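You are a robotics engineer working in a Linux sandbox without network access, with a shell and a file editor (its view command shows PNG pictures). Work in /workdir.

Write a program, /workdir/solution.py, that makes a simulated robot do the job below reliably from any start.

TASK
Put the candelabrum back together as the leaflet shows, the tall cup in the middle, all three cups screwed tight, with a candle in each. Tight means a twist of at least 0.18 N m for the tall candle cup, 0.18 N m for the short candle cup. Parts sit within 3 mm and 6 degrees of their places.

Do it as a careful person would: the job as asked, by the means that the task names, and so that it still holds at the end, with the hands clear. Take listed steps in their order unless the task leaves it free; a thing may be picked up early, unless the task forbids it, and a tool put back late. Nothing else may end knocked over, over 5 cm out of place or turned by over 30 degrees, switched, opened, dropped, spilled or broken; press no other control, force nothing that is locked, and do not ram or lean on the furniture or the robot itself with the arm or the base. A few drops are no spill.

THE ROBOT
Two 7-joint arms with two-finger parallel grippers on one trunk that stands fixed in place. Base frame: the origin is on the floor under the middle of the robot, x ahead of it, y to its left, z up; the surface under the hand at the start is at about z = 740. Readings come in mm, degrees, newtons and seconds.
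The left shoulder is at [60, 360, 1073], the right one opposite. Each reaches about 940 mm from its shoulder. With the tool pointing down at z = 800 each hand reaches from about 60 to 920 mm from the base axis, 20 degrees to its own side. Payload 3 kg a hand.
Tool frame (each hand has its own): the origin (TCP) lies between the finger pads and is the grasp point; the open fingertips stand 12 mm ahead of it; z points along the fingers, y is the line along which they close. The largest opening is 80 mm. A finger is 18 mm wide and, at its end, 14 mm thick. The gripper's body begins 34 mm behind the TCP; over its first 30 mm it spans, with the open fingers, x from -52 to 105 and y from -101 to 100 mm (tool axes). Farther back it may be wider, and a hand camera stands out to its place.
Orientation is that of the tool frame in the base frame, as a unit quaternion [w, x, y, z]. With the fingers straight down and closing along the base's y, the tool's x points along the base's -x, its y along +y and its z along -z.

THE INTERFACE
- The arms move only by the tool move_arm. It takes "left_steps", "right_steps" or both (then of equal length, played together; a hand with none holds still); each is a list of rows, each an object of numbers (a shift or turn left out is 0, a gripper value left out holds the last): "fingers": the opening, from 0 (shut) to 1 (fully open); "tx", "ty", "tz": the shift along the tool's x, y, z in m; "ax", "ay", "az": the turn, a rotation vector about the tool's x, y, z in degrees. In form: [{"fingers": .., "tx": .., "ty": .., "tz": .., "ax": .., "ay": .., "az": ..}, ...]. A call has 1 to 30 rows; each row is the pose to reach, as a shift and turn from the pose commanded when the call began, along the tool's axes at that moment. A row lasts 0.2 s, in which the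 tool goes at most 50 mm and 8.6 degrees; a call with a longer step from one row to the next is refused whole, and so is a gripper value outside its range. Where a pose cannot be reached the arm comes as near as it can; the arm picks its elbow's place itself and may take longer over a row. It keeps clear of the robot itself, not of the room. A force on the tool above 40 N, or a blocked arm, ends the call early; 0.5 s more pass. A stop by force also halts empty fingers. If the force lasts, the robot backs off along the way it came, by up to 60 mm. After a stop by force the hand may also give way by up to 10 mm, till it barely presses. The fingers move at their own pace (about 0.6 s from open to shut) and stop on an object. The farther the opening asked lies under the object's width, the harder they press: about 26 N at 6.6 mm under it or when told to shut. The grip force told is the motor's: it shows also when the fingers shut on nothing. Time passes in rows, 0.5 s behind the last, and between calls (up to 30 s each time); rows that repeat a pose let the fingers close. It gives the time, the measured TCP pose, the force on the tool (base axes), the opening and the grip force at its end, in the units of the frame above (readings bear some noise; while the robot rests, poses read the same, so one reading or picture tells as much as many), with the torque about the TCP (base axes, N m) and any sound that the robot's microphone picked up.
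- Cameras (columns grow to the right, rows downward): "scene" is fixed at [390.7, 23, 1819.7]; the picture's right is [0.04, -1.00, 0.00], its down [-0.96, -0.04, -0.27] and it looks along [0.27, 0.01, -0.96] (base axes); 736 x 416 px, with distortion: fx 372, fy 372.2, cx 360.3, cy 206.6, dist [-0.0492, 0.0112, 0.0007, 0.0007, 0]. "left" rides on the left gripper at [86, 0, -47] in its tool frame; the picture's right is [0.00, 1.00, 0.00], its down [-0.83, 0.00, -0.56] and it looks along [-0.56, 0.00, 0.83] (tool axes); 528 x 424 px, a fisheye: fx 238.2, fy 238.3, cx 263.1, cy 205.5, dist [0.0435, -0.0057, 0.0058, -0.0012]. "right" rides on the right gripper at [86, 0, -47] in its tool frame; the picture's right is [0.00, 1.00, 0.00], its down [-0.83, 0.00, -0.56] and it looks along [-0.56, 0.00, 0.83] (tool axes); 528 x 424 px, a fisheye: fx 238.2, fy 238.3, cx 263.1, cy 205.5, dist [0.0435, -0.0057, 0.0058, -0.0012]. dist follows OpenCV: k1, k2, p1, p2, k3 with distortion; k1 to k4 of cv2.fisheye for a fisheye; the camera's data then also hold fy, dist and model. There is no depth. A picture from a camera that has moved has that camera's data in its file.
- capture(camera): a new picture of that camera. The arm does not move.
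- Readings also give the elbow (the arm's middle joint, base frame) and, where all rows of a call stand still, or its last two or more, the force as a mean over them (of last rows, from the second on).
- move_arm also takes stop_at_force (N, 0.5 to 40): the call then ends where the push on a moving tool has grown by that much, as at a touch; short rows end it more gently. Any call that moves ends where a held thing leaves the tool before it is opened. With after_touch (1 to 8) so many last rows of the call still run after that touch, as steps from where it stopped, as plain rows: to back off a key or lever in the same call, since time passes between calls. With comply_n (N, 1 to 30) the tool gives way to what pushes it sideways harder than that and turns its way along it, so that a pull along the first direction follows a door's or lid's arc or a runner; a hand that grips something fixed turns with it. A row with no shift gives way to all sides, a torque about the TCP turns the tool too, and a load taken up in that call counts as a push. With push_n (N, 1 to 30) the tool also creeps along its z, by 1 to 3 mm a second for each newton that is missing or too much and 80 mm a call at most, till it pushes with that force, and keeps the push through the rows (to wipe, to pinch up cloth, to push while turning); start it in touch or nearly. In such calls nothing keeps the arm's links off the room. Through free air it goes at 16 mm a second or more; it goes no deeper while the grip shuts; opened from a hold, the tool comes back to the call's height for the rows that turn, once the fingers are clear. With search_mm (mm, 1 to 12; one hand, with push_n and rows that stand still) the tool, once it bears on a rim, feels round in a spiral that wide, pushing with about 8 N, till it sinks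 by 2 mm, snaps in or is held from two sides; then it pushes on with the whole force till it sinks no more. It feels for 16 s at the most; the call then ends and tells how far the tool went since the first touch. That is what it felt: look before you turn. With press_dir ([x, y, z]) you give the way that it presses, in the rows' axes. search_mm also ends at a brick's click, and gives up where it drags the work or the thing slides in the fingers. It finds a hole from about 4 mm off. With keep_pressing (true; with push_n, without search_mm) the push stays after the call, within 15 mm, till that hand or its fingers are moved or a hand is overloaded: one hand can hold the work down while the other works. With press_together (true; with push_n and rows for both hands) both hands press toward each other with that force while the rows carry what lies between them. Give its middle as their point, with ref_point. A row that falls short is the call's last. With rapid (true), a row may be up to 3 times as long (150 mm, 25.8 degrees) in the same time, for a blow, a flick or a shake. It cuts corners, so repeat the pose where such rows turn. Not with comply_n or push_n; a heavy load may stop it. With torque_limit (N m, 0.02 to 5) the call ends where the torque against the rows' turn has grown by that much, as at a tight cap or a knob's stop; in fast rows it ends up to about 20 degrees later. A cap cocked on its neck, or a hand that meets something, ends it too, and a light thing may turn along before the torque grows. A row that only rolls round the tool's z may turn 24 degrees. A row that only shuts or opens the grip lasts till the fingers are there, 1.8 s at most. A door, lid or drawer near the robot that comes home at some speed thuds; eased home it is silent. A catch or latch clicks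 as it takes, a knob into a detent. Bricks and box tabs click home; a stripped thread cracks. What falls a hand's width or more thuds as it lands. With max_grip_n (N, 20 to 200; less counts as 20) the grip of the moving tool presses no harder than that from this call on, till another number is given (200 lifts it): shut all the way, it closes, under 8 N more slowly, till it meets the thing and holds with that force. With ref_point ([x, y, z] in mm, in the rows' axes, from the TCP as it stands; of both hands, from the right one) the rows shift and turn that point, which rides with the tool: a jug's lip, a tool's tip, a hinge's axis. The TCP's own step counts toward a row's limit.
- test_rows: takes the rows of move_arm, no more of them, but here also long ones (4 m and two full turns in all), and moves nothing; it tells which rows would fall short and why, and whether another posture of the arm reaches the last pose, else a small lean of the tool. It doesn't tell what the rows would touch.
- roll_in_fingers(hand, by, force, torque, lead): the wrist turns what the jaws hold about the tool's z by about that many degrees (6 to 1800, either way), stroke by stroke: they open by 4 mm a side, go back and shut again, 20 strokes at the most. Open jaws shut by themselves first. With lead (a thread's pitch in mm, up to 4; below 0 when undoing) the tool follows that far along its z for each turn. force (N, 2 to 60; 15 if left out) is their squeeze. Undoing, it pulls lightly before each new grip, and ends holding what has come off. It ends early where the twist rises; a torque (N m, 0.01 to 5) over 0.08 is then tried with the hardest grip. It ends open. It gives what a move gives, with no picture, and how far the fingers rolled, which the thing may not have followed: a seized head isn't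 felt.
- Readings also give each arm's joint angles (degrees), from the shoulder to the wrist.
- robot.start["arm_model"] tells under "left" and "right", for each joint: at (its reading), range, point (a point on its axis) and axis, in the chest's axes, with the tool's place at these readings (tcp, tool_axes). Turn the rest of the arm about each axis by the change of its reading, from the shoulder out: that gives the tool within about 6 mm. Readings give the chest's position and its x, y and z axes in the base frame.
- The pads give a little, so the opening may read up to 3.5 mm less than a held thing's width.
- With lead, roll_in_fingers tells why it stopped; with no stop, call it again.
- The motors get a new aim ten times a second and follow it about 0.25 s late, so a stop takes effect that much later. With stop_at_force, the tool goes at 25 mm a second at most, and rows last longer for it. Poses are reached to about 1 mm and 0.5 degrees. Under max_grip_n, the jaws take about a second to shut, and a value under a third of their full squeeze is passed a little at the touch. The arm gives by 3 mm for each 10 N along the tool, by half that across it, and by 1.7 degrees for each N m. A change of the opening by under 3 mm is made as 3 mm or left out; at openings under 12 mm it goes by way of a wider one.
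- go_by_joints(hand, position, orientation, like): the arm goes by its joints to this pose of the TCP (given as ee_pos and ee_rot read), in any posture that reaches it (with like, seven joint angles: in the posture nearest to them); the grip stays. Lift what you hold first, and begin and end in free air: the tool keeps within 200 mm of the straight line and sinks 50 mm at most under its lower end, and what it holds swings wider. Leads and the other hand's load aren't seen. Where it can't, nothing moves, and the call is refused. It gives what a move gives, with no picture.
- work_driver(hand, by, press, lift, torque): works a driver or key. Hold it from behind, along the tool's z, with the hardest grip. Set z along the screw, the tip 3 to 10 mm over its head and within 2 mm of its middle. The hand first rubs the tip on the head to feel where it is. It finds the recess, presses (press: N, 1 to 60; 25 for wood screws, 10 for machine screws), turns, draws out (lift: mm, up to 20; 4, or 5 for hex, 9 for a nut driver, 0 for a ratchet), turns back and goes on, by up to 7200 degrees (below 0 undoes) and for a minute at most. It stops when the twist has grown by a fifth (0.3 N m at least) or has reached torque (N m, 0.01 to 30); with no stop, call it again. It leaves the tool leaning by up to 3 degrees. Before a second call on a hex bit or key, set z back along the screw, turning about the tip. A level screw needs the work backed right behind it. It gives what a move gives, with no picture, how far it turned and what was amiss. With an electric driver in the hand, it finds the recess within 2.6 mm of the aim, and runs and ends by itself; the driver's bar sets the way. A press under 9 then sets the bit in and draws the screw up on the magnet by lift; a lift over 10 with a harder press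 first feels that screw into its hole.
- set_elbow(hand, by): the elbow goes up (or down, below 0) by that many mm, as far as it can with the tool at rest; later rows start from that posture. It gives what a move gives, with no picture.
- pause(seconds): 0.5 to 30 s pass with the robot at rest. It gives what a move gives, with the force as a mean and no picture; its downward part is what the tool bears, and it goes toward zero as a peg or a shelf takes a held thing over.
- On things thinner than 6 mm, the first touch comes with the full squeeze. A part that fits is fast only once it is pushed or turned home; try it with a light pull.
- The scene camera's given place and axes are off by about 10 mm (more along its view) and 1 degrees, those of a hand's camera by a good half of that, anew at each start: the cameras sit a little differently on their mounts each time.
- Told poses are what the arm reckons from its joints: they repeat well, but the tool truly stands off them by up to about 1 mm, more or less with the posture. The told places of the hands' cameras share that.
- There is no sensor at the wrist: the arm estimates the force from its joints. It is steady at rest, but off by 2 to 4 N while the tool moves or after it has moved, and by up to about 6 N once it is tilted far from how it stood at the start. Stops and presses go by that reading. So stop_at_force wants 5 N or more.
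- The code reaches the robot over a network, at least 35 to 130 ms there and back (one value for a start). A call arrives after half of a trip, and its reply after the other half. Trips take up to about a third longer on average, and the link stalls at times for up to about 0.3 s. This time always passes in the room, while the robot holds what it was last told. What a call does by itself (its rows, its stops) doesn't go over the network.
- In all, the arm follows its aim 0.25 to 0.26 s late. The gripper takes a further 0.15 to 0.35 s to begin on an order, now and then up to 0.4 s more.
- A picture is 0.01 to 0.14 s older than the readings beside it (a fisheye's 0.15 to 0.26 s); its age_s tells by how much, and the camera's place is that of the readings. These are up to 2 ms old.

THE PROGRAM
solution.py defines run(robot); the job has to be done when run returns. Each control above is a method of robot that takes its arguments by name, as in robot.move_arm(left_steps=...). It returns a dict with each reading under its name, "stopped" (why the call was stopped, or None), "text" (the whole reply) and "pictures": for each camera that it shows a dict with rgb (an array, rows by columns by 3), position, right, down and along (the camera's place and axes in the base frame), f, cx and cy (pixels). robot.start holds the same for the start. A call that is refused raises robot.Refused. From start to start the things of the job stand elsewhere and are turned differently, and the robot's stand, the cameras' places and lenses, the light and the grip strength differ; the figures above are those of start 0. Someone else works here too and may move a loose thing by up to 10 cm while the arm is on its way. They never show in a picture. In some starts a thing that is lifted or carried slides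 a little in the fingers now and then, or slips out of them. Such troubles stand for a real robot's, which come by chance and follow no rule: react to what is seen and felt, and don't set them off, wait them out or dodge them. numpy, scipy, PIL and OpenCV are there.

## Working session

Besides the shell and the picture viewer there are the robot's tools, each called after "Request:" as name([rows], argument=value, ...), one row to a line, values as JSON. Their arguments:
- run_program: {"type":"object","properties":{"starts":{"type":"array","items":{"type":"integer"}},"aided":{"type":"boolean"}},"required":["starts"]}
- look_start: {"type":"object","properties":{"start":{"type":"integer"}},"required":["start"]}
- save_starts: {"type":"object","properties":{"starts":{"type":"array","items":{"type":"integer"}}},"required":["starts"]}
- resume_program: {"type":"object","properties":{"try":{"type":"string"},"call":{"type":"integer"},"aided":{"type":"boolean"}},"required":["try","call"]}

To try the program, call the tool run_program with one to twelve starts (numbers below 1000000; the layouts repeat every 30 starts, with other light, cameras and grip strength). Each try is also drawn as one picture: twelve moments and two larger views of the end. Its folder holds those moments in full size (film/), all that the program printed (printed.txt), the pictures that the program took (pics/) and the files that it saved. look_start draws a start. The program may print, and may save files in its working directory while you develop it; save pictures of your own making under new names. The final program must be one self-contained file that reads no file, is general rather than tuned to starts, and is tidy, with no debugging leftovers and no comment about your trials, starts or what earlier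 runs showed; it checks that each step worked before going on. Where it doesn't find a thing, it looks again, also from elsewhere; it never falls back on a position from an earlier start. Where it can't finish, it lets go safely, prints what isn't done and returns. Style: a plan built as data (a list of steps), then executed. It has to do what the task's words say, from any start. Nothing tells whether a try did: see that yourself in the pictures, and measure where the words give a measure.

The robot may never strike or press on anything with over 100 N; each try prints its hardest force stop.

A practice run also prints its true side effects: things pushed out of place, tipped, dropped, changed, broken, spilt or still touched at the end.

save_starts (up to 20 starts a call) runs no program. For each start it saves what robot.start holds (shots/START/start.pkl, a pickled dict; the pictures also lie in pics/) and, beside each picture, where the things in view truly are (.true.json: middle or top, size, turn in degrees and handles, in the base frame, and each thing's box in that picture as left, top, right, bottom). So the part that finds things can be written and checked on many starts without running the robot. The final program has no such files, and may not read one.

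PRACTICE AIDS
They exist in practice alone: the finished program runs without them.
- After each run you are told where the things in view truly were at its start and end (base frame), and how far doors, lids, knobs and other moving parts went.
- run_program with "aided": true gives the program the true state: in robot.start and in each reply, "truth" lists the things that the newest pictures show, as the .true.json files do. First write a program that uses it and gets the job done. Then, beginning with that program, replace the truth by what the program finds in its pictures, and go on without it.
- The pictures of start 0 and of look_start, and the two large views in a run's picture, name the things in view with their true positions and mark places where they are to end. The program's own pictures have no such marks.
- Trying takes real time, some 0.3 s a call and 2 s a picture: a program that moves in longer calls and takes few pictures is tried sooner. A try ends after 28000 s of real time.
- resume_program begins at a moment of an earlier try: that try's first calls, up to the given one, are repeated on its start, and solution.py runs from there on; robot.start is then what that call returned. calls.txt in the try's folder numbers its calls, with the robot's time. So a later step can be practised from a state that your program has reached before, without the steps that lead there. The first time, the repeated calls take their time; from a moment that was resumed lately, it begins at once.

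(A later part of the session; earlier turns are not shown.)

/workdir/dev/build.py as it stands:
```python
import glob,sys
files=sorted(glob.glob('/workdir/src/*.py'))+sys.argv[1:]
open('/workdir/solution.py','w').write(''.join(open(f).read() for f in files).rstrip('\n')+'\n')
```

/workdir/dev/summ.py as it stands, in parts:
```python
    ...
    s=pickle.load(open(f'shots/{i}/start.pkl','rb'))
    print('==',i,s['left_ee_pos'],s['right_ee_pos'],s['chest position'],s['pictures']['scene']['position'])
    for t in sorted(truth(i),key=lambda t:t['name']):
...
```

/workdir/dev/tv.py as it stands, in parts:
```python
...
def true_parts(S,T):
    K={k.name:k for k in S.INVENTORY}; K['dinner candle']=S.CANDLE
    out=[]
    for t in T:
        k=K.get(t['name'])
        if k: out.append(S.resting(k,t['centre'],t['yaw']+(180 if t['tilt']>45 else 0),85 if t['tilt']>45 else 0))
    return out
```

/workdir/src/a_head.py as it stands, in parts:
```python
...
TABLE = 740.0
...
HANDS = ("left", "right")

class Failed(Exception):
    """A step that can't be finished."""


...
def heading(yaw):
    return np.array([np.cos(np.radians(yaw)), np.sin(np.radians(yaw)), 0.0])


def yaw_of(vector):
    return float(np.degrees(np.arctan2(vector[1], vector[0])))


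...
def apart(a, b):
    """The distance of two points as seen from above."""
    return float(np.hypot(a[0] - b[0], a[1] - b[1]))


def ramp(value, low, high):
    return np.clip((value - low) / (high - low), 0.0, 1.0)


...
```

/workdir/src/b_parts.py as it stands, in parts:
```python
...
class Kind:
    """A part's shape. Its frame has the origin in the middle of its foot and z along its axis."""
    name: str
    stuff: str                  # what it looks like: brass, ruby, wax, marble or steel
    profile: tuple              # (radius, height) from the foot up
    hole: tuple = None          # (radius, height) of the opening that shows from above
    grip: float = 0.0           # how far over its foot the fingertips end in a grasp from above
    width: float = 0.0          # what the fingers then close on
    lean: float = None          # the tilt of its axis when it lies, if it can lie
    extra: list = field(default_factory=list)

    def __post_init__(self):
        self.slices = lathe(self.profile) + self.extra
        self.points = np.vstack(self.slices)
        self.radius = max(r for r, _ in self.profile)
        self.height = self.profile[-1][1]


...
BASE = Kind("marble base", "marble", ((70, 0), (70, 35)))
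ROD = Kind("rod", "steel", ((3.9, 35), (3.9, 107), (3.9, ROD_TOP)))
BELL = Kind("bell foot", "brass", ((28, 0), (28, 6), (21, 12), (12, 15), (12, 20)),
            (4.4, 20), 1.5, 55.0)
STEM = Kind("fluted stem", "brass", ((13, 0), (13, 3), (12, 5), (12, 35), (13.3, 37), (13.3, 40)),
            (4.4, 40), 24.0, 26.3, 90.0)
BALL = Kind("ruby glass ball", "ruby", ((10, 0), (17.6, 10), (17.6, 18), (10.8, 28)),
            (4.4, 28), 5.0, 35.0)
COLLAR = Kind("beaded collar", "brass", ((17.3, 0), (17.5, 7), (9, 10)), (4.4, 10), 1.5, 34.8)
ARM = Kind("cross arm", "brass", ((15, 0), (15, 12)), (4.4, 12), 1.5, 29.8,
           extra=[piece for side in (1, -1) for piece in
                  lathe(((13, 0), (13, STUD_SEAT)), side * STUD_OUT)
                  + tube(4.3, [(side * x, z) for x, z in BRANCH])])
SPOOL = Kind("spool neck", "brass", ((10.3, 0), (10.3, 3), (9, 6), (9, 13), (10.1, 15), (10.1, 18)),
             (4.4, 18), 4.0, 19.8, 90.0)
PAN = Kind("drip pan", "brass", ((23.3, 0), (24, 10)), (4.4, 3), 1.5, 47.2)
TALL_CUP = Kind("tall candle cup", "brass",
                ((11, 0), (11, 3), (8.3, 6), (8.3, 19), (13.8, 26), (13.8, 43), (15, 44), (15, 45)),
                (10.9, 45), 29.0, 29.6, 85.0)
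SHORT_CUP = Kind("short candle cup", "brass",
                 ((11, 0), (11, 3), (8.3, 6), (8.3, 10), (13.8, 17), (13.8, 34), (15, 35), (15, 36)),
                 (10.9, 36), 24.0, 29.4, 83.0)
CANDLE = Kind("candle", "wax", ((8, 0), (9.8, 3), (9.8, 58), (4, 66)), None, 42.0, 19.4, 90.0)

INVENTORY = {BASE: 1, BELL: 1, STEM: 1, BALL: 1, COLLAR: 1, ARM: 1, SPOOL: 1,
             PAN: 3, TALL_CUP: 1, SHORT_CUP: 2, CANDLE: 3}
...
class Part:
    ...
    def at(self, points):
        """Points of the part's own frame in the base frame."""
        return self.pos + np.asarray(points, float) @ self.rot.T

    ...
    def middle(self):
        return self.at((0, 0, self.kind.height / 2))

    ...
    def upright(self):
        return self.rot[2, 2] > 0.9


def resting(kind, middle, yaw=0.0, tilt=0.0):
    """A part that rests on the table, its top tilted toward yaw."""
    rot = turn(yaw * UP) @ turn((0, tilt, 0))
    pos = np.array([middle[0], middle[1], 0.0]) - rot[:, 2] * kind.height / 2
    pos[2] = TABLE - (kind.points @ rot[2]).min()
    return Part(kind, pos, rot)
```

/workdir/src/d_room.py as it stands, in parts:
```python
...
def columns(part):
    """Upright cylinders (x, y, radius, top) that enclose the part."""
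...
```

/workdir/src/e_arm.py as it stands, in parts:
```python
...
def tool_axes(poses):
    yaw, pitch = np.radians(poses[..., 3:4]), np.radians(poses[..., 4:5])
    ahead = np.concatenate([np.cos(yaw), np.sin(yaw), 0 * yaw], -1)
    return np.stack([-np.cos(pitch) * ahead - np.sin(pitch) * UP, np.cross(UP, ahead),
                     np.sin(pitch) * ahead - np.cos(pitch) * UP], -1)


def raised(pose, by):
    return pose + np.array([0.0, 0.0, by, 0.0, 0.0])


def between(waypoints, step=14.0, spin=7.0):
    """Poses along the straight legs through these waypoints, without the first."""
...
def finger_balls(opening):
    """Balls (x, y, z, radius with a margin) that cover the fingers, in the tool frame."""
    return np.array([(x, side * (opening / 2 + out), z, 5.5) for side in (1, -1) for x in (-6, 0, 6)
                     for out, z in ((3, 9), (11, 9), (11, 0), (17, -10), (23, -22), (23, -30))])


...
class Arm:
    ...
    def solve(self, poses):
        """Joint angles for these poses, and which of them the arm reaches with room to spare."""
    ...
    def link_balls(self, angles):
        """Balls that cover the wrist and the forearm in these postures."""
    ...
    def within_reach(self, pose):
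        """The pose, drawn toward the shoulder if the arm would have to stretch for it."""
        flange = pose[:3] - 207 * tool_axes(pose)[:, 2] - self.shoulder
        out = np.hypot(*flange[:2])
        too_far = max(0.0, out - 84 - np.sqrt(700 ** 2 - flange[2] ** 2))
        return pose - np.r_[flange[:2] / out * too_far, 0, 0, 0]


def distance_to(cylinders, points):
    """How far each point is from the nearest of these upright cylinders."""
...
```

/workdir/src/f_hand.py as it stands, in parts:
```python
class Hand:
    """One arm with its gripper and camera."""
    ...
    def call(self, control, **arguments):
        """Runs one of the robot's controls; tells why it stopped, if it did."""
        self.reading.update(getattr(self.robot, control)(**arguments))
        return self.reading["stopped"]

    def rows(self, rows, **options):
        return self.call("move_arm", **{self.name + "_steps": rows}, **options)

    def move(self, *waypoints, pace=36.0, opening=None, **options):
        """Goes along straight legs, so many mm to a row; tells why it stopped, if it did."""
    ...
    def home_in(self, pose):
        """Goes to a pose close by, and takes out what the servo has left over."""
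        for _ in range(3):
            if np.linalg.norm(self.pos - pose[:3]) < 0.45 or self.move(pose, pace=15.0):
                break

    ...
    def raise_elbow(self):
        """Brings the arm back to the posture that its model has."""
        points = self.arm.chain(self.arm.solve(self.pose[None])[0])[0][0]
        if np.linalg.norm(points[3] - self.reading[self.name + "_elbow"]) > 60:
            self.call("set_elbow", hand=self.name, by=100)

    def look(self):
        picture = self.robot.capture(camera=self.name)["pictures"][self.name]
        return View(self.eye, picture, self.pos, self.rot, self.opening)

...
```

```bash
cd /workdir; python - <<'E'
s=open('src/a_head.py').read()
s=s.replace('''class Failed(Exception):
    """A step that can't be finished."""
''','''class Upset(Exception):
    """Something isn't as expected; the step is to be tried again."""


class Failed(Exception):
    """A step that can't be finished."""
''')
open('src/a_head.py','w').write(s)
s=open('src/b_parts.py').read()
s=s.replace("grip: float = 0.0           # how far over its foot the fingertips end in a grasp from above","grip: float = 0.0           # how far over its foot the pads take it")
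for a,b in [("(4.4, 20), 1.5, 55.0","(4.4, 20), 8.5, 55.0"),("(4.4, 40), 24.0, 26.3","(4.4, 40), 31.0, 26.3"),("(4.4, 28), 5.0, 35.0","(4.4, 28), 12.0, 35.0"),("(4.4, 10), 1.5, 34.8","(4.4, 10), 8.5, 34.8"),("(4.4, 12), 1.5, 29.8","(4.4, 12), 8.5, 29.8"),("(4.4, 18), 4.0, 19.8","(4.4, 18), 11.0, 19.8"),("(4.4, 3), 1.5, 47.2","(4.4, 3), 8.5, 47.2"),("(10.9, 45), 29.0","(10.9, 45), 34.0"),("(10.9, 36), 24.0","(10.9, 36), 32.0"),("None, 42.0, 19.4","None, 49.0, 19.4")]:
    assert a in s,a; s=s.replace(a,b)
s=s.replace('''        return self.rot[2, 2] > 0.9

''','''        return self.rot[2, 2] > 0.9

    @property
    def span(self):
        """The heights of its lowest and highest points."""
        heights = self.at(self.kind.points)[:, 2]
        return heights.min(), heights.max()

''')
s=s.replace('''def resting(kind, middle, yaw=0.0, tilt=0.0):
    """A part that rests on the table, its top tilted toward yaw."""''','''def resting(kind, middle, yaw=0.0, tilt=0.0, floor=TABLE):
    """A part that rests on a level floor, its top tilted toward yaw."""''').replace("pos[2] = TABLE - (kind","pos[2] = floor - (kind")
open('src/b_parts.py','w').write(s)
E
cat > src/g_bench.py <<'E'
# ---------------------------------------------------------------- getting about

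PARKED = {"left": np.array([370.0, 400.0, 1100.0, 0.0, 0.0]),
          "right": np.array([380.0, -480.0, 1100.0, 0.0, 0.0])}
SPARE = 16.0                    # how much wider than a part the fingers open for it


def grasp_pose(part, yaw, pitch):
    pose = np.array([0.0, 0.0, 0.0, yaw, pitch])
    axes = tool_axes(pose)
    pose[:3] = part.at((0, 0, part.kind.grip)) - 5 * axes[:, 2]
    pose[2] = max(pose[2], part.span[0] + 1.5 - 12 * axes[2, 2] + 9 * abs(axes[2, 0]))
    return pose


def grasp_poses(part, pitches):
    if part.kind is ARM or abs(part.rot[2, 2]) < 0.9:
        yaws = yaw_of(part.rot[:, 0 if part.kind is ARM else 2]) + np.arange(-360, 361, 180)
    else:
        yaws = np.arange(-270, 271, 15)
    return np.array([grasp_pose(part, yaw, pitch) for yaw in yaws for pitch in pitches])


def hover_over(part, grasp):
    """How far over the grasp the fingers are clear of the part, and the camera has it in view."""
    return max(35.0, part.at((0, 0, part.kind.height))[2] + 30 - grasp[2])


def held_at(hold, foot, yaw, pitch=0.0):
    """The pose that brings the held part's foot to this point."""
    pose = np.array([0.0, 0.0, 0.0, yaw, pitch])
    pose[:3] = foot - tool_axes(pose) @ hold.pos
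    return pose


class Bench:
    """What is known of the table, and how the hands get about over it."""

    def __init__(self, robot):
        reading = dict(robot.start)
        self.left, self.right = self.hands = [Hand(robot, reading, name) for name in HANDS]
        self.parts = []
        self.room = None

    def other(self, hand):
        return self.right if hand is self.left else self.left

    def standing(self, but=None):
        """All parts that no hand holds."""
        return [part for part in self.parts if part.state != "held" and part is not but]

    def clearance(self, hand, poses, opening, parts, hold=None):
        """The room left around the hand, its load and its arm at each pose; -100 if out of reach."""
        angles, reached = hand.arm.solve(poses)
        gaps = np.full(len(poses), -100.0)
        if not reached.any():
            return gaps
        poses, links = poses[reached], hand.arm.link_balls(angles[reached])
        tips = finger_balls(opening)
        if hold is not None:
            points = hold.at(hold.kind.points[::5])
            tips = np.vstack([tips, np.c_[points, np.full(len(points), 3.0)]])
        balls = np.vstack([tips, PALM_BALLS])
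        middles = poses[:, None, :3] + balls[:, :3] @ tool_axes(poses).transpose(0, 2, 1)
        middles = np.concatenate([middles, links[..., :3]], 1)
        distance = distance_to([c for part in parts for c in columns(part)], middles)
        if self.room:
            distance = np.minimum(distance, self.room.distance(middles))
        body = distance[:, len(tips):]
        np.minimum(body, middles[:, len(tips):, 2] - TABLE, out=body)
        idle = self.other(hand)
        parked = PARKED[idle.name]
        for *middle, radius in [(*raised(parked, 70)[:3], 125),
                                *idle.arm.link_balls(idle.arm.solve(parked[None])[0])[0]]:
            np.minimum(body, np.linalg.norm(middles[:, len(tips):] - middle, axis=2) - radius, out=body)
        gaps[reached] = (distance - np.r_[balls[:, 3], links[0, :, 3]]).min(1)
        return gaps

    def rate(self, hand, poses, lift, opening, parts, hold=None):
        """The least clearance on the way down to each pose from so far above."""
        shares = np.linspace(0, 1, 3)
        ways = np.vstack([raised(poses, lift * share) for share in shares])
        return self.clearance(hand, ways, opening, parts, hold).reshape(len(shares), -1).min(0)

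    def routes(self, hand, start, goal):
        """Ways from start to goal: up, across and down, some with a halt to turn the wrist."""
        if apart(start, goal) < 25:
            yield [goal]
        shoulder = hand.arm.shoulder
        in_front = shoulder + 480 * heading(20 * hand.arm.inward)
        lowest = TABLE + 100 + (hand.hold.at(hand.hold.kind.points)[:, 2].max() if hand.held else 0)
        for height in np.arange(max(start[2], goal[2], lowest), 1135, 30):
            ends = [hand.arm.within_reach(raised(pose, height - pose[2])) for pose in (start, goal)]
            yield [*ends, goal]
            for halt in ((start + goal) / 2, in_front):
                halts = [hand.arm.within_reach(np.r_[
                    halt[:2], height, end[3] + yaw_of(halt[:3] - shoulder) - yaw_of(end[:3] - shoulder), end[4]])
                    for end in ends]
                yield [ends[0], *halts, ends[1], goal]

    def find_route(self, hand, goal, opening):
        start, parts = hand.pose, self.standing()
        at_ends = self.clearance(hand, np.array([start, goal]), opening, parts, hand.hold)
        best, best_score = None, -np.inf
        for route in self.routes(hand, start, goal):
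            poses = between([start, *route])
            if 25 - 0.25 * len(poses) < best_score:
                continue
            gaps = self.clearance(hand, poses, opening, parts, hand.hold)
            off = [np.linalg.norm((poses - end) * (1, 1, 0, 1.5, 1.5), axis=1) for end in (start, goal)]
            if at_ends[0] == -100:
                gaps[(gaps == -100) & (np.linalg.norm(poses - start, axis=1) < 60)] = 25
            excused = np.max([(25 - max(gap, 0)) * ramp(d, 70, 10) for gap, d in zip(at_ends, off)], 0)
            score = min(25, (gaps + excused.clip(0)).min()) - 0.25 * len(poses)
            if gaps.min() >= max(min(0, *at_ends) - 1, -20) and score > best_score:
                best, best_score = route, score
        return best

    def travel(self, hand, goal, opening=None):
        """Goes to the goal by a free route, the other hand parked."""
        idle = self.other(hand)
        if goal is not PARKED[hand.name] and apart(idle.pos, PARKED[idle.name]) > 30:
            self.travel(idle, PARKED[idle.name])
        route = self.find_route(hand, goal, max(hand.opening, opening or 0))
        if route is None:
            raise Upset(f"no free way for the {hand.name} hand")
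        stop = hand.move(*route, pace=30.0 if hand.held else 38.0, opening=opening)
        if stop:
            raise Upset(f"the {hand.name} hand was stopped on its way: {stop}")
        hand.raise_elbow()


E
cat > dev/run_close.py <<'E'
import pickle
def run(robot):
    b=Bench(robot); h=b.left
    T=[]
    for c in ('scene','left','right'):
        for t in robot.capture(camera=c)['truth']:
            if not any(s['name']==t['name'] and s['centre']==t['centre'] for s in T): T.append(t)
    K={k.name:k for k in INVENTORY}; K['dinner candle']=CANDLE
    for t in T:
        k=K[t['name']]; b.parts.append(resting(k,t['centre'],t['yaw']+(180 if t['tilt']>45 else 0),85 if t['tilt']>45 else 0))
    base=b.parts[[p.kind for p in b.parts].index(BASE)]; b.parts.append(Part(ROD,base.pos.copy()))
    class R:
        def distance(s,p): return np.minimum(np.minimum(550-p[...,1],0.9*(850-p[...,0]+0.42*(p[...,2]-740))),np.maximum(740-p[...,0],p[...,2]-775))
    b.room=R(); n=0; done=set()
    for p in sorted(b.parts,key=lambda p:apart(p.pos,(450,200))):
        if p.kind in done or p.kind is BASE: continue
        done.add(p.kind); bear=yaw_of(p.pos-h.arm.shoulder)
        for dy,pitch,up,back in ((0,0,25,0),(-90,25,20,15),(-170,-25,25,0),(80,0,35,20),(-45,35,5,35)):
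            top=p.span[1]
            g=np.r_[p.middle[:2]-back*heading(bear+dy)[:2],top+up,bear+dy,pitch]
            while b.clearance(h,g[None],80,b.parts)[0]<5 and g[2]<top+70: g[2]+=10
            if g[2]>=top+70: continue
            try: b.travel(h,g,80)
            except Upset as e: print(e); continue
            e1=h.pos-g[:3]; h.home_in(g); v=h.look()
            pickle.dump({'pic':v.lens,'kind':p.kind.name,'pos':h.pos,'rot':h.rot},open(f'c{n}.pkl','wb')); n+=1
            q=h.arm.solve(h.pose[None])[0]
            print(n,p.kind.name[:6],e1.round(1),(h.pos-g[:3]).round(1),h.angles[2],np.linalg.norm(h.arm.link_balls(q)-h.arm.link_balls(h.angles[None]),axis=2).max().round(),file=open('log.txt','a'))
    print('done',n,h.reading['t'])
E
python dev/build.py dev/run_close.py; python -c "import solution"
```

```text
(no output)
```

Request:
run_program(starts=[0,1,9], aided=true)

```text
start 0: the program ran to its end; ended at 299 s after 184 calls; force stops 0; side effects: none; picture: runs/010_start0/film.png
truly, at the start (base frame, mm): marble base middle [529.0, 154.0, 829.0], turned -101.0 degrees; bell foot middle [536.0, 308.0, 750.0], turned -102.0 degrees; fluted stem middle [433.0, 300.0, 760.0], turned 19.0 degrees; ruby glass ball middle [597.0, 389.0, 754.0], turned 13.0 degrees; beaded collar middle [797.0, 141.0, 745.0], turned 75.0 degrees; cross arm middle [769.0, 448.0, 753.0], turned 54.0 degrees; spool neck middle [657.0, 98.0, 749.0], turned 124.0 degrees; drip pan middle [641.0, 26.0, 745.0], turned -176.0 degrees; dinner candle middle [642.0, -32.0, 773.0], turned -163.0 degrees; drip pan middle [807.0, 51.0, 745.0], turned 31.0 degrees; dinner candle middle [592.0, -122.0, 773.0], turned -100.0 degrees; drip pan middle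 [558.0, -25.0, 745.0], turned -67.0 degrees; dinner candle middle [889.0, -207.0, 773.0], turned -148.0 degrees; tall candle cup middle [700.0, 219.0, 755.0], turned -158.0 degrees; short candle cup middle [733.0, 61.0, 758.0], turned -122.0 degrees; short candle cup middle [623.0, -181.0, 758.0], turned -133.0 degrees
truly, at the end (base frame, mm): marble base middle [449.0, 178.0, 829.0], turned -103.0 degrees; bell foot middle [536.0, 308.0, 750.0], turned -102.0 degrees; fluted stem middle [433.0, 300.0, 760.0], turned 19.0 degrees; ruby glass ball middle [597.0, 389.0, 754.0], turned 13.0 degrees; beaded collar middle [797.0, 141.0, 745.0], turned 75.0 degrees; cross arm middle [769.0, 448.0, 753.0], turned 54.0 degrees; spool neck middle [657.0, 98.0, 749.0], turned 124.0 degrees; drip pan middle [641.0, 26.0, 745.0], turned -176.0 degrees; dinner candle middle [642.0, -32.0, 773.0], turned -163.0 degrees; drip pan middle [807.0, 51.0, 745.0], turned 31.0 degrees; dinner candle middle [592.0, -122.0, 773.0], turned -100.0 degrees; drip pan middle [558.0, -25.0, 745.0], turned -67.0 degrees; dinner candle middle [889.0, -207.0, 773.0], turned -148.0 degrees; tall candle cup middle [700.0, 219.0, 755.0], turned -158.0 degrees; short candle cup middle [733.0, 61.0, 758.0], turned -122.0 degrees; short candle cup middle [623.0, -181.0, 758.0], turned -133.0 degrees
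the left hand was stopped on its way: stopped in row 16 (left hand): the arm was blocked (forearm on something outside); the commanded pose is now the measured one
the left hand was stopped on its way: stopped in row 8 (left hand): the arm was blocked (forearm on something outside); the commanded pose is now the measured one
no free way for the left hand
the left hand was stopped on its way: stopped in row 16 (left hand): the arm was blocked; the commanded pose is now the measured one
no free way for the left hand
done 36 298.6

start 1: the program ran to its end; ended at 228 s after 137 calls; force stops 0; side effects: none; picture: runs/010_start1/film.png
truly, at the start (base frame, mm): marble base middle [508.0, 293.0, 829.0], turned 79.0 degrees; bell foot middle [668.0, 264.0, 750.0], turned -133.0 degrees; fluted stem middle [539.0, 125.0, 760.0], turned -6.0 degrees; ruby glass ball middle [388.0, 441.0, 754.0], turned 78.0 degrees; beaded collar middle [755.0, 347.0, 745.0], turned 95.0 degrees; cross arm middle [742.0, 454.0, 753.0], turned 16.0 degrees; spool neck middle [753.0, 278.0, 749.0], turned 178.0 degrees; drip pan middle [571.0, 21.0, 745.0], turned -57.0 degrees; dinner candle middle [450.0, 144.0, 773.0], turned -44.0 degrees; drip pan middle [478.0, -228.0, 745.0], turned -154.0 degrees; dinner candle middle [713.0, 151.0, 773.0], turned 33.0 degrees; drip pan middle [366.0, 55.0, 745.0], turned -140.0 degrees; dinner candle middle [816.0, -205.0, 773.0], turned -105.0 degrees; tall candle cup middle [645.0, 4.0, 755.0], turned -99.0 degrees; short candle cup middle [627.0, 158.0, 758.0], turned 90.0 degrees; short candle cup middle [601.0, -90.0, 758.0], turned 130.0 degrees
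truly, at the end (base frame, mm): marble base middle [427.0, 301.0, 829.0], turned 77.0 degrees; bell foot middle [668.0, 264.0, 750.0], turned -133.0 degrees; fluted stem middle [539.0, 125.0, 760.0], turned -6.0 degrees; beaded collar middle [755.0, 347.0, 745.0], turned 95.0 degrees; cross arm middle [742.0, 454.0, 753.0], turned 16.0 degrees; spool neck middle [753.0, 278.0, 749.0], turned 178.0 degrees; drip pan middle [571.0, 21.0, 745.0], turned -57.0 degrees; dinner candle middle [450.0, 144.0, 773.0], turned -44.0 degrees; drip pan middle [478.0, -228.0, 745.0], turned -154.0 degrees; dinner candle middle [713.0, 151.0, 773.0], turned 33.0 degrees; drip pan middle [366.0, 55.0, 745.0], turned -140.0 degrees; dinner candle middle [816.0, -205.0, 773.0], turned -105.0 degrees; tall candle cup middle [645.0, 4.0, 755.0], turned -99.0 degrees; short candle cup middle [627.0, 158.0, 758.0], turned 90.0 degrees; short candle cup middle [601.0, -90.0, 758.0], turned 130.0 degrees; knurled nut middle [610.0, -522.0, 832.0], turned -90.0 degrees
no free way for the left hand
the left hand was stopped on its way: stopped in row 8 (left hand): the arm was blocked (forearm on something outside); the commanded pose is now the measured one
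the left hand was stopped on its way: stopped in row 15 (left hand): the arm was blocked (forearm on something outside); the commanded pose is now the measured one
the left hand was stopped on its way: stopped in row 13 (left hand): the arm was blocked (forearm on something outside); the commanded pose is now the measured one
the left hand was stopped on its way: stopped in row 2 (left hand): the arm was blocked (forearm on something outside); the commanded pose is now the measured one
the left hand was stopped on its way: stopped in row 3 (left hand): the arm was blocked (forearm on something outside); the commanded pose is now the measured one
no free way for the left hand
no free way for the left hand
the left hand was stopped on its way: stopped in row 20 (left hand): the arm was blocked (forearm on something outside); the commanded pose is now the measured one
the left hand was stopped on its way: stopped in row 14 (left hand): the arm was blocked (forearm on something outside); the commanded pose is now the measured one
done 27 227.5

start 9: the program ran to its end; ended at 259 s after 166 calls; force stops 0; side effects: none; picture: runs/010_start9/film.png
truly, at the start (base frame, mm): marble base middle [455.0, 275.0, 829.0], turned 23.0 degrees; bell foot middle [768.0, 39.0, 750.0], turned 98.0 degrees; fluted stem middle [596.0, 350.0, 760.0], turned 120.0 degrees; ruby glass ball middle [501.0, 409.0, 754.0], turned -165.0 degrees; beaded collar middle [682.0, 6.0, 745.0], turned 170.0 degrees; cross arm middle [770.0, 426.0, 753.0], turned -80.0 degrees; spool neck middle [467.0, 475.0, 749.0], turned -38.0 degrees; drip pan middle [677.0, 133.0, 745.0], turned -47.0 degrees; dinner candle middle [589.0, 249.0, 773.0], turned 19.0 degrees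; drip pan middle [433.0, 80.0, 745.0], turned 81.0 degrees; dinner candle middle [536.0, 43.0, 773.0], turned 178.0 degrees; drip pan middle [577.0, -152.0, 745.0], turned -117.0 degrees; dinner candle middle [786.0, -219.0, 773.0], turned -135.0 degrees; tall candle cup middle [707.0, 269.0, 755.0], turned -86.0 degrees; short candle cup middle [542.0, 130.0, 758.0], turned -102.0 degrees; short candle cup middle [649.0, -68.0, 758.0], turned 165.0 degrees
truly, at the end (base frame, mm): marble base middle [455.0, 275.0, 829.0], turned 23.0 degrees; bell foot middle [768.0, 39.0, 750.0], turned 98.0 degrees; fluted stem middle [542.0, 396.0, 760.0], turned 116.0 degrees; ruby glass ball middle [501.0, 409.0, 754.0], turned -165.0 degrees; beaded collar middle [682.0, 6.0, 745.0], turned 170.0 degrees; cross arm middle [770.0, 426.0, 753.0], turned -80.0 degrees; spool neck middle [467.0, 475.0, 749.0], turned -38.0 degrees; drip pan middle [677.0, 133.0, 745.0], turned -47.0 degrees; dinner candle middle [589.0, 249.0, 773.0], turned 19.0 degrees; drip pan middle [433.0, 80.0, 745.0], turned 81.0 degrees; dinner candle middle [536.0, 43.0, 773.0], turned 178.0 degrees; drip pan middle [577.0, -152.0, 745.0], turned -117.0 degrees; dinner candle middle [786.0, -219.0, 773.0], turned -135.0 degrees; tall candle cup middle [707.0, 269.0, 755.0], turned -86.0 degrees; short candle cup middle [542.0, 130.0, 758.0], turned -102.0 degrees; short candle cup middle [649.0, -68.0, 758.0], turned 165.0 degrees
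the left hand was stopped on its way: stopped in row 19 (left hand): the arm was blocked (forearm on something outside); the commanded pose is now the measured one
the left hand was stopped on its way: stopped in row 2 (left hand): the arm was blocked (forearm on something outside); the commanded pose is now the measured one
the left hand was stopped on its way: stopped in row 3 (left hand): the arm was blocked (forearm on something outside); the commanded pose is now the measured one
no free way for the left hand
the left hand was stopped on its way: stopped in row 2 (left hand): the arm was blocked (forearm on something outside); the commanded pose is now the measured one
the left hand was stopped on its way: stopped in row 2 (left hand): the arm was blocked (forearm on something outside); the commanded pose is now the measured one
the left hand was stopped on its way: stopped in row 2 (left hand): the arm was blocked (forearm on something outside); the commanded pose is now the measured one
no free way for the left hand
no free way for the left hand
done 32 259.3
```

```bash
cd /workdir; cat runs/010_start1/log.txt; cat runs/010_start0/log.txt | head -40; grep -n -i "stop\|block" runs/010_start1/calls.txt | cut -c1-200 | head; sed -n 1,30p runs/010_start1/calls.txt | cut -c1-100
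```

```text
1 candle [-0.4 -0.7  0.3] [ 0.2  0.4 -0.5] 14.4 21.0
2 candle [-0.1 -0.4  0.5] [ 0.  -0.   0.4] 40.8 72.0
3 candle [-0.2  0.4 -0.7] [ 0.3  0.1 -0.7] -28.2 37.0
4 rod [ 0.  -0.5 -0.1] [-0.2  0.   0.4] -59.3 46.0
5 rod [0.6 0.2 0.4] [ 0.4  0.1 -0.4] -51.7 46.0
6 fluted [ 0.4 -0.5 -0.9] [-0.1 -0.  -0.6] -22.6 62.0
7 drip p [0.5 0.  0.1] [-0.2  0.4 -0.1] -6.8 23.0
8 drip p [ 1.1 -0.3 -0.3] [ 0.8  0.  -0.2] -14.0 41.0
9 short  [ 0.4 -1.4  0.9] [ 0.4 -0.3  0.3] -17.1 57.0
10 short  [-0.  -0.3  0. ] [-0.  -0.3  0. ] 14.0 44.0
11 short  [ 0.   0.6 -0.1] [-0.4  0.1  0.7] -10.3 46.0
12 short  [-0.   0.6  0.1] [-0.2  0.4  0.2] -17.3 54.0
13 bell f [-0.3  0.   1.1] [1.1 0.3 0.7] -6.0 22.0
14 bell f [-0.6 -0.2 -0.1] [ 0.1 -0.7 -0.1] 23.8 83.0
15 bell f [-0.9 -0.1 -0.3] [ 1.  -0.2  0.1] -3.0 10.0
16 ruby g [-0.3  1.4 -0.5] [ 0.7 -0.5  0.4] -12.7 16.0
17 tall c [3.2 1.  1.4] [-0.3 -0.5  0.4] 0.8 3.0
18 tall c [0.3 0.5 0.3] [-0.4 -0.2  0.1] 9.3 30.0
19 tall c [-0.1 -0.1 -0.3] [-0.1 -0.1 -0.3] -2.1 13.0
20 tall c [ 0.1 -0.3  0.1] [ 0.1 -0.3  0.1] -20.5 70.0
21 tall c [ 0.1  0.3 -0.2] [ 0.1  0.3 -0.2] 22.5 66.0
22 spool  [ 0.2 -0.8  0.4] [-0.3 -0.2  0.2] -16.2 55.0
23 spool  [-0.4  0.   0.2] [-0.4  0.   0.2] 16.5 55.0
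24 spool  [-0.5  0.7 -0.2] [ 0.2 -1.   1.1] -15.4 53.0
25 beaded [-0.3  0.1 -0.3] [-0.3  0.1 -0.3] 7.4 26.0
26 beaded [-0.7  0.1 -0.6] [ 0.2 -0.3  0.2] -11.6 40.0
27 cross  [ 0.2  0.1 -0.2] [ 0.2  0.1 -0.2] -14.1 48.0
1 rod [-0.4 -0.3  0.6] [-0.3  0.  -0.3] 12.5 6.0
2 rod [ 0.3  0.5 -0.2] [0.4 0.1 0.2] 14.4 11.0
3 rod [-0.7 -0.8  0. ] [-0.3 -0.3 -0.6] 14.5 1.0
4 rod [-0.8  0.7 -0.3] [-0.1 -0.2 -0.2] 10.4 3.0
5 rod [-0.2 -0.1  1. ] [-0.2 -0.3 -0.2] -12.7 1.0
6 fluted [ 0.6  0.6 -0.3] [-0.6 -0.9 -0.9] 6.9 11.0
7 fluted [-0.3  0.9 -0.1] [ 0.2 -0.3 -0.2] 13.5 17.0
8 fluted [-0.3 -1.   0.4] [ 0.8 -0.5  0.3] 43.1 59.0
9 bell f [-0.  0.  0.] [-0.  0.  0.] 15.8 44.0
10 tall c [-0.1  0.5  0.6] [-0.1 -0.2 -0.7] 17.8 62.0
11 tall c [ 0.  -0.7  0.7] [-0.3 -0.1  0.1] 10.9 40.0
12 tall c [-0.9  1.3 -0.4] [-0.1 -0.7 -0.4] -8.5 29.0
13 spool  [0.1 0.4 1.8] [0.3 0.6 0.4] 8.0 29.0
14 spool  [-0.1  0.2  0.3] [-0.1  0.2  0.3] 23.8 81.0
15 spool  [0.2 0.  0.3] [0.2 0.  0.3] -12.0 42.0
16 ruby g [0.3 0.7 0.8] [ 0.  -0.4 -0.6] -13.7 43.0
17 ruby g [-0.6  0.4 -0.5] [-0.4  0.7 -0.3] -16.4 49.0
18 drip p [-0.1  0.5 -0.6] [ 0.4 -0.3  0.4] 1.8 7.0
19 drip p [-0.5 -0.3  0.2] [-0.1 -0.9 -0.2] 24.2 81.0
20 drip p [ 0.3  0.2 -0.4] [-0.6 -0.4 -0.1] -4.4 17.0
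21 drip p [ 0.7 -0.5  0.4] [-0.  -0.   0.1] -14.2 51.0
22 candle [-0.2 -0.1  0.5] [-0.1  0.   0.2] -1.4 5.0
23 candle [ 0.2 -0.4 -0.3] [-0.1  1.3 -0.5] 15.6 49.0
24 candle [-0.8 -1.6  0.2] [ 0.3  0.  -0.2] 4.1 16.0
25 candle [-0.9  0.2  0. ] [-0.2 -0.8  0.1] -16.6 52.0
26 candle [-0.   0.2  0. ] [-0.   0.2  0. ] 11.7 35.0
27 short  [ 0.8  0.9 -0.4] [0.3 0.  0.4] -7.6 25.0
28 short  [-0.5  1.2 -0.6] [-0.1 -0.2 -0.2] 24.6 77.0
29 short  [ 0.3 -0.4  0.1] [ 0.1 -0.1  0.1] 12.7 51.0
30 short  [-0.2 -0.4  0.5] [ 0.2 -0.5 -0.2] -19.0 62.0
31 short  [ 0.1  0.4 -0.2] [-0.1 -0.7  0. ] 21.7 71.0
32 beaded [ 0.2  0.  -0.4] [ 0.2  0.  -0.4] -18.3 53.0
33 beaded [ 0.6 -0.4  0.1] [ 0.2 -0.2 -0.5] 1.6 7.0
34 beaded [-0.4 -1.3 -0.6] [-0.6 -0.  -0.6] 10.0 29.0
35 beaded [ 0.3 -0.1  0.2] [ 0.3 -0.1  0.2] 14.2 46.0
36 cross  [ 0.9  0.7 -0.3] [ 0.  -0.   0.1] -18.9 64.0
1 0.1 s capture
2 0.2 s capture
3 0.3 s capture
4 4.0 s move_arm
5 5.2 s set_elbow
6 9.4 s move_arm
7 10.2 s move_arm
8 11.0 s move_arm
9 11.8 s move_arm
10 11.9 s capture
11 16.8 s move_arm
12 18.1 s set_elbow
13 19.0 s move_arm
14 19.1 s capture
15 23.6 s move_arm
16 27.4 s move_arm
17 28.2 s move_arm
18 29.1 s move_arm
19 29.9 s move_arm
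20 29.9 s capture
21 33.7 s move_arm
22 34.5 s move_arm
23 35.4 s move_arm
24 36.1 s move_arm
25 36.2 s capture
26 38.3 s move_arm
27 41.9 s move_arm
28 45.5 s move_arm
29 49.0 s move_arm
30 49.9 s move_arm
```

View /workdir/runs/010_start1/film.png

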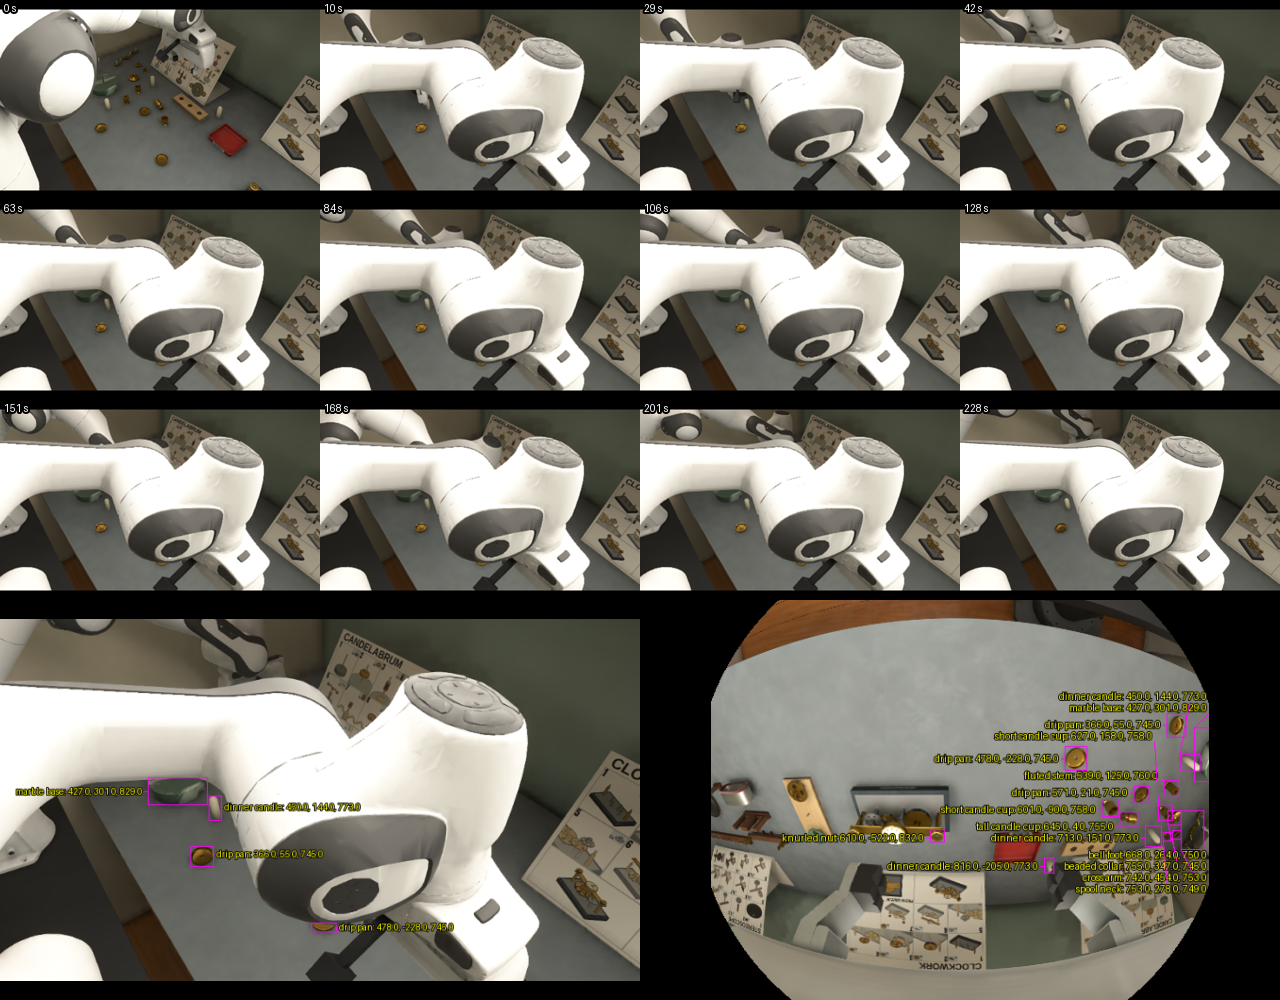

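```bash
cd /workdir; cat > dev/spy.py <<'E'
import pickle, json, os, sys
class Spy:
    """dev only: logs every call and keeps the pictures"""
    def __init__(s,robot):
        s.r=robot; s.start=robot.start; s.Refused=robot.Refused; s.n=0; s.last=dict(robot.start); s.T=time.time()
        if 'arm_model' in robot.start: pickle.dump({k:v for k,v in robot.start.items() if k!='pictures'},open('start.pkl','wb'))
    def __getattr__(s,name):
        def f(**kw):
            r=getattr(s.r,name)(**kw); s.n+=1; s.last.update(r)
            rec={k:v for k,v in r.items() if k not in('pictures','text','arm_model','chest position','chest axes')}
            rec['text']=[l for l in r['text'].split('\n') if not l.startswith(('left','right','chest','t:','stops so','truth'))][:4]
            rec.update(n=s.n,call=name,real=round(time.time()-s.T),kw={k:(v if not k.endswith('steps') else [len(v),v[-1]]) for k,v in kw.items()})
            with open('trace.jsonl','a') as o: o.write(json.dumps(rec,default=lambda x:np.asarray(x).tolist())+'\n')
            if name=='capture' and kw['camera']!='scene':
                h=kw['camera']
                pickle.dump({'pic':r['pictures'][h],'hand':h,'pos':s.last[h+'_ee_pos'],'rot':s.last[h+'_ee_rot'],'opening':s.last[h+'_gripper_width'],'truth':r.get('truth')},open(f'v{s.n:04d}.pkl','wb'))
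            return r
        return f
E
cat > dev/run_elbow.py <<'E'
def run(robot):
    robot=Spy(robot); b=Bench(robot); h=b.left
    if robot.start['left_ee_pos'][1]>350:   # start 1: replay the first blocked moves
        exec(open('/workdir/dev/run_close.py').read().replace('for p in sorted(b.parts,key=lambda p:apart(p.pos,(450,200))):','for p in sorted(b.parts,key=lambda p:apart(p.pos,(450,200)))[:3]:').replace('def run(','def run2('),globals()) if False else None
        return run2(robot)
    b.right.move(PARKED['right'])
    for r,z in ((400,1000),(550,1000),(720,1000)):
        p=h.arm.shoulder+r*heading(-35)
        for dy in (0,50,100,50,0,-45,-90,-135,-180,-135,-90,-45):
            h.move(np.r_[p[:2],z,-35+dy,0])
            if dy in (100,-180):
                h.rows([{}]*5); h.call('set_elbow',hand='left',by=100); h.rows([{}]*5); h.move(raised(h.pose,-40),pace=5); h.move(raised(h.pose,40))
E
sed -e 's/def run(/def run2(/' -e 's/(450,200))):/(450,200)))[:4]:/' dev/run_close.py > dev/run_close2.py; sed -i '/exec(open/d' dev/run_elbow.py
python dev/build.py dev/spy.py dev/run_close2.py dev/run_elbow.py; python -c "import solution"
```

```text
(no output)
```

Request:
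run_program(starts=[0,1], aided=true)

```text
start 0: the program ran to its end; ended at 115 s after 67 calls; force stops 0; side effects: none; picture: runs/011_start0/film.png
truly, at the start (base frame, mm): marble base middle [529.0, 154.0, 829.0], turned -101.0 degrees; bell foot middle [536.0, 308.0, 750.0], turned -102.0 degrees; fluted stem middle [433.0, 300.0, 760.0], turned 19.0 degrees; ruby glass ball middle [597.0, 389.0, 754.0], turned 13.0 degrees; beaded collar middle [797.0, 141.0, 745.0], turned 75.0 degrees; cross arm middle [769.0, 448.0, 753.0], turned 54.0 degrees; spool neck middle [657.0, 98.0, 749.0], turned 124.0 degrees; drip pan middle [641.0, 26.0, 745.0], turned -176.0 degrees; dinner candle middle [642.0, -32.0, 773.0], turned -163.0 degrees; drip pan middle [807.0, 51.0, 745.0], turned 31.0 degrees; dinner candle middle [592.0, -122.0, 773.0], turned -100.0 degrees; drip pan middle [558.0, -25.0, 745.0], turned -67.0 degrees; dinner candle middle [889.0, -207.0, 773.0], turned -148.0 degrees; tall candle cup middle [700.0, 219.0, 755.0], turned -158.0 degrees; short candle cup middle [733.0, 61.0, 758.0], turned -122.0 degrees; short candle cup middle [623.0, -181.0, 758.0], turned -133.0 degrees
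truly, at the end (base frame, mm): marble base middle [529.0, 154.0, 829.0], turned -101.0 degrees; bell foot middle [536.0, 308.0, 750.0], turned -102.0 degrees; fluted stem middle [433.0, 300.0, 760.0], turned 19.0 degrees; ruby glass ball middle [597.0, 389.0, 754.0], turned 13.0 degrees; beaded collar middle [797.0, 141.0, 745.0], turned 75.0 degrees; cross arm middle [769.0, 448.0, 753.0], turned 54.0 degrees; spool neck middle [657.0, 98.0, 749.0], turned 124.0 degrees; drip pan middle [641.0, 26.0, 745.0], turned -176.0 degrees; dinner candle middle [642.0, -32.0, 773.0], turned -163.0 degrees; drip pan middle [807.0, 51.0, 745.0], turned 31.0 degrees; dinner candle middle [592.0, -122.0, 773.0], turned -100.0 degrees; drip pan middle [558.0, -25.0, 745.0], turned -67.0 degrees; dinner candle middle [889.0, -207.0, 773.0], turned -148.0 degrees; tall candle cup middle [700.0, 219.0, 755.0], turned -158.0 degrees; short candle cup middle [733.0, 61.0, 758.0], turned -122.0 degrees; short candle cup middle [623.0, -181.0, 758.0], turned -133.0 degrees

start 1: the program ran to its end; ended at 60 s after 36 calls; force stops 0; side effects: none; picture: runs/011_start1/film.png
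truly, at the start (base frame, mm): marble base middle [508.0, 293.0, 829.0], turned 79.0 degrees; bell foot middle [668.0, 264.0, 750.0], turned -133.0 degrees; fluted stem middle [539.0, 125.0, 760.0], turned -6.0 degrees; ruby glass ball middle [388.0, 441.0, 754.0], turned 78.0 degrees; beaded collar middle [755.0, 347.0, 745.0], turned 95.0 degrees; cross arm middle [742.0, 454.0, 753.0], turned 16.0 degrees; spool neck middle [753.0, 278.0, 749.0], turned 178.0 degrees; drip pan middle [571.0, 21.0, 745.0], turned -57.0 degrees; dinner candle middle [450.0, 144.0, 773.0], turned -44.0 degrees; drip pan middle [478.0, -228.0, 745.0], turned -154.0 degrees; dinner candle middle [713.0, 151.0, 773.0], turned 33.0 degrees; drip pan middle [366.0, 55.0, 745.0], turned -140.0 degrees; dinner candle middle [816.0, -205.0, 773.0], turned -105.0 degrees; tall candle cup middle [645.0, 4.0, 755.0], turned -99.0 degrees; short candle cup middle [627.0, 158.0, 758.0], turned 90.0 degrees; short candle cup middle [601.0, -90.0, 758.0], turned 130.0 degrees
truly, at the end (base frame, mm): marble base middle [508.0, 293.0, 829.0], turned 79.0 degrees; bell foot middle [668.0, 264.0, 750.0], turned -133.0 degrees; fluted stem middle [539.0, 125.0, 760.0], turned -6.0 degrees; ruby glass ball middle [388.0, 441.0, 754.0], turned 78.0 degrees; beaded collar middle [755.0, 347.0, 745.0], turned 95.0 degrees; cross arm middle [742.0, 454.0, 753.0], turned 16.0 degrees; spool neck middle [753.0, 278.0, 749.0], turned 178.0 degrees; drip pan middle [571.0, 21.0, 745.0], turned -57.0 degrees; dinner candle middle [450.0, 144.0, 773.0], turned -44.0 degrees; drip pan middle [478.0, -228.0, 745.0], turned -154.0 degrees; dinner candle middle [713.0, 151.0, 773.0], turned 33.0 degrees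; drip pan middle [366.0, 55.0, 745.0], turned -140.0 degrees; dinner candle middle [816.0, -205.0, 773.0], turned -105.0 degrees; tall candle cup middle [645.0, 4.0, 755.0], turned -99.0 degrees; short candle cup middle [627.0, 158.0, 758.0], turned 90.0 degrees; short candle cup middle [601.0, -90.0, 758.0], turned 130.0 degrees
no free way for the left hand
the left hand was stopped on its way: stopped in row 7 (left hand): the arm was blocked (forearm on something outside); the commanded pose is now the measured one
the left hand was stopped on its way: stopped in row 15 (left hand): the arm was blocked (forearm on something outside); the commanded pose is now the measured one
the left hand was stopped on its way: stopped in row 13 (left hand): the arm was blocked (forearm on something outside); the commanded pose is now the measured one
the left hand was stopped on its way: stopped in row 2 (left hand): the arm was blocked (forearm on something outside); the commanded pose is now the measured one
the left hand was stopped on its way: stopped in row 2 (left hand): the arm was blocked (forearm on something outside); the commanded pose is now the measured one
no free way for the left hand
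done 6 60.0
```

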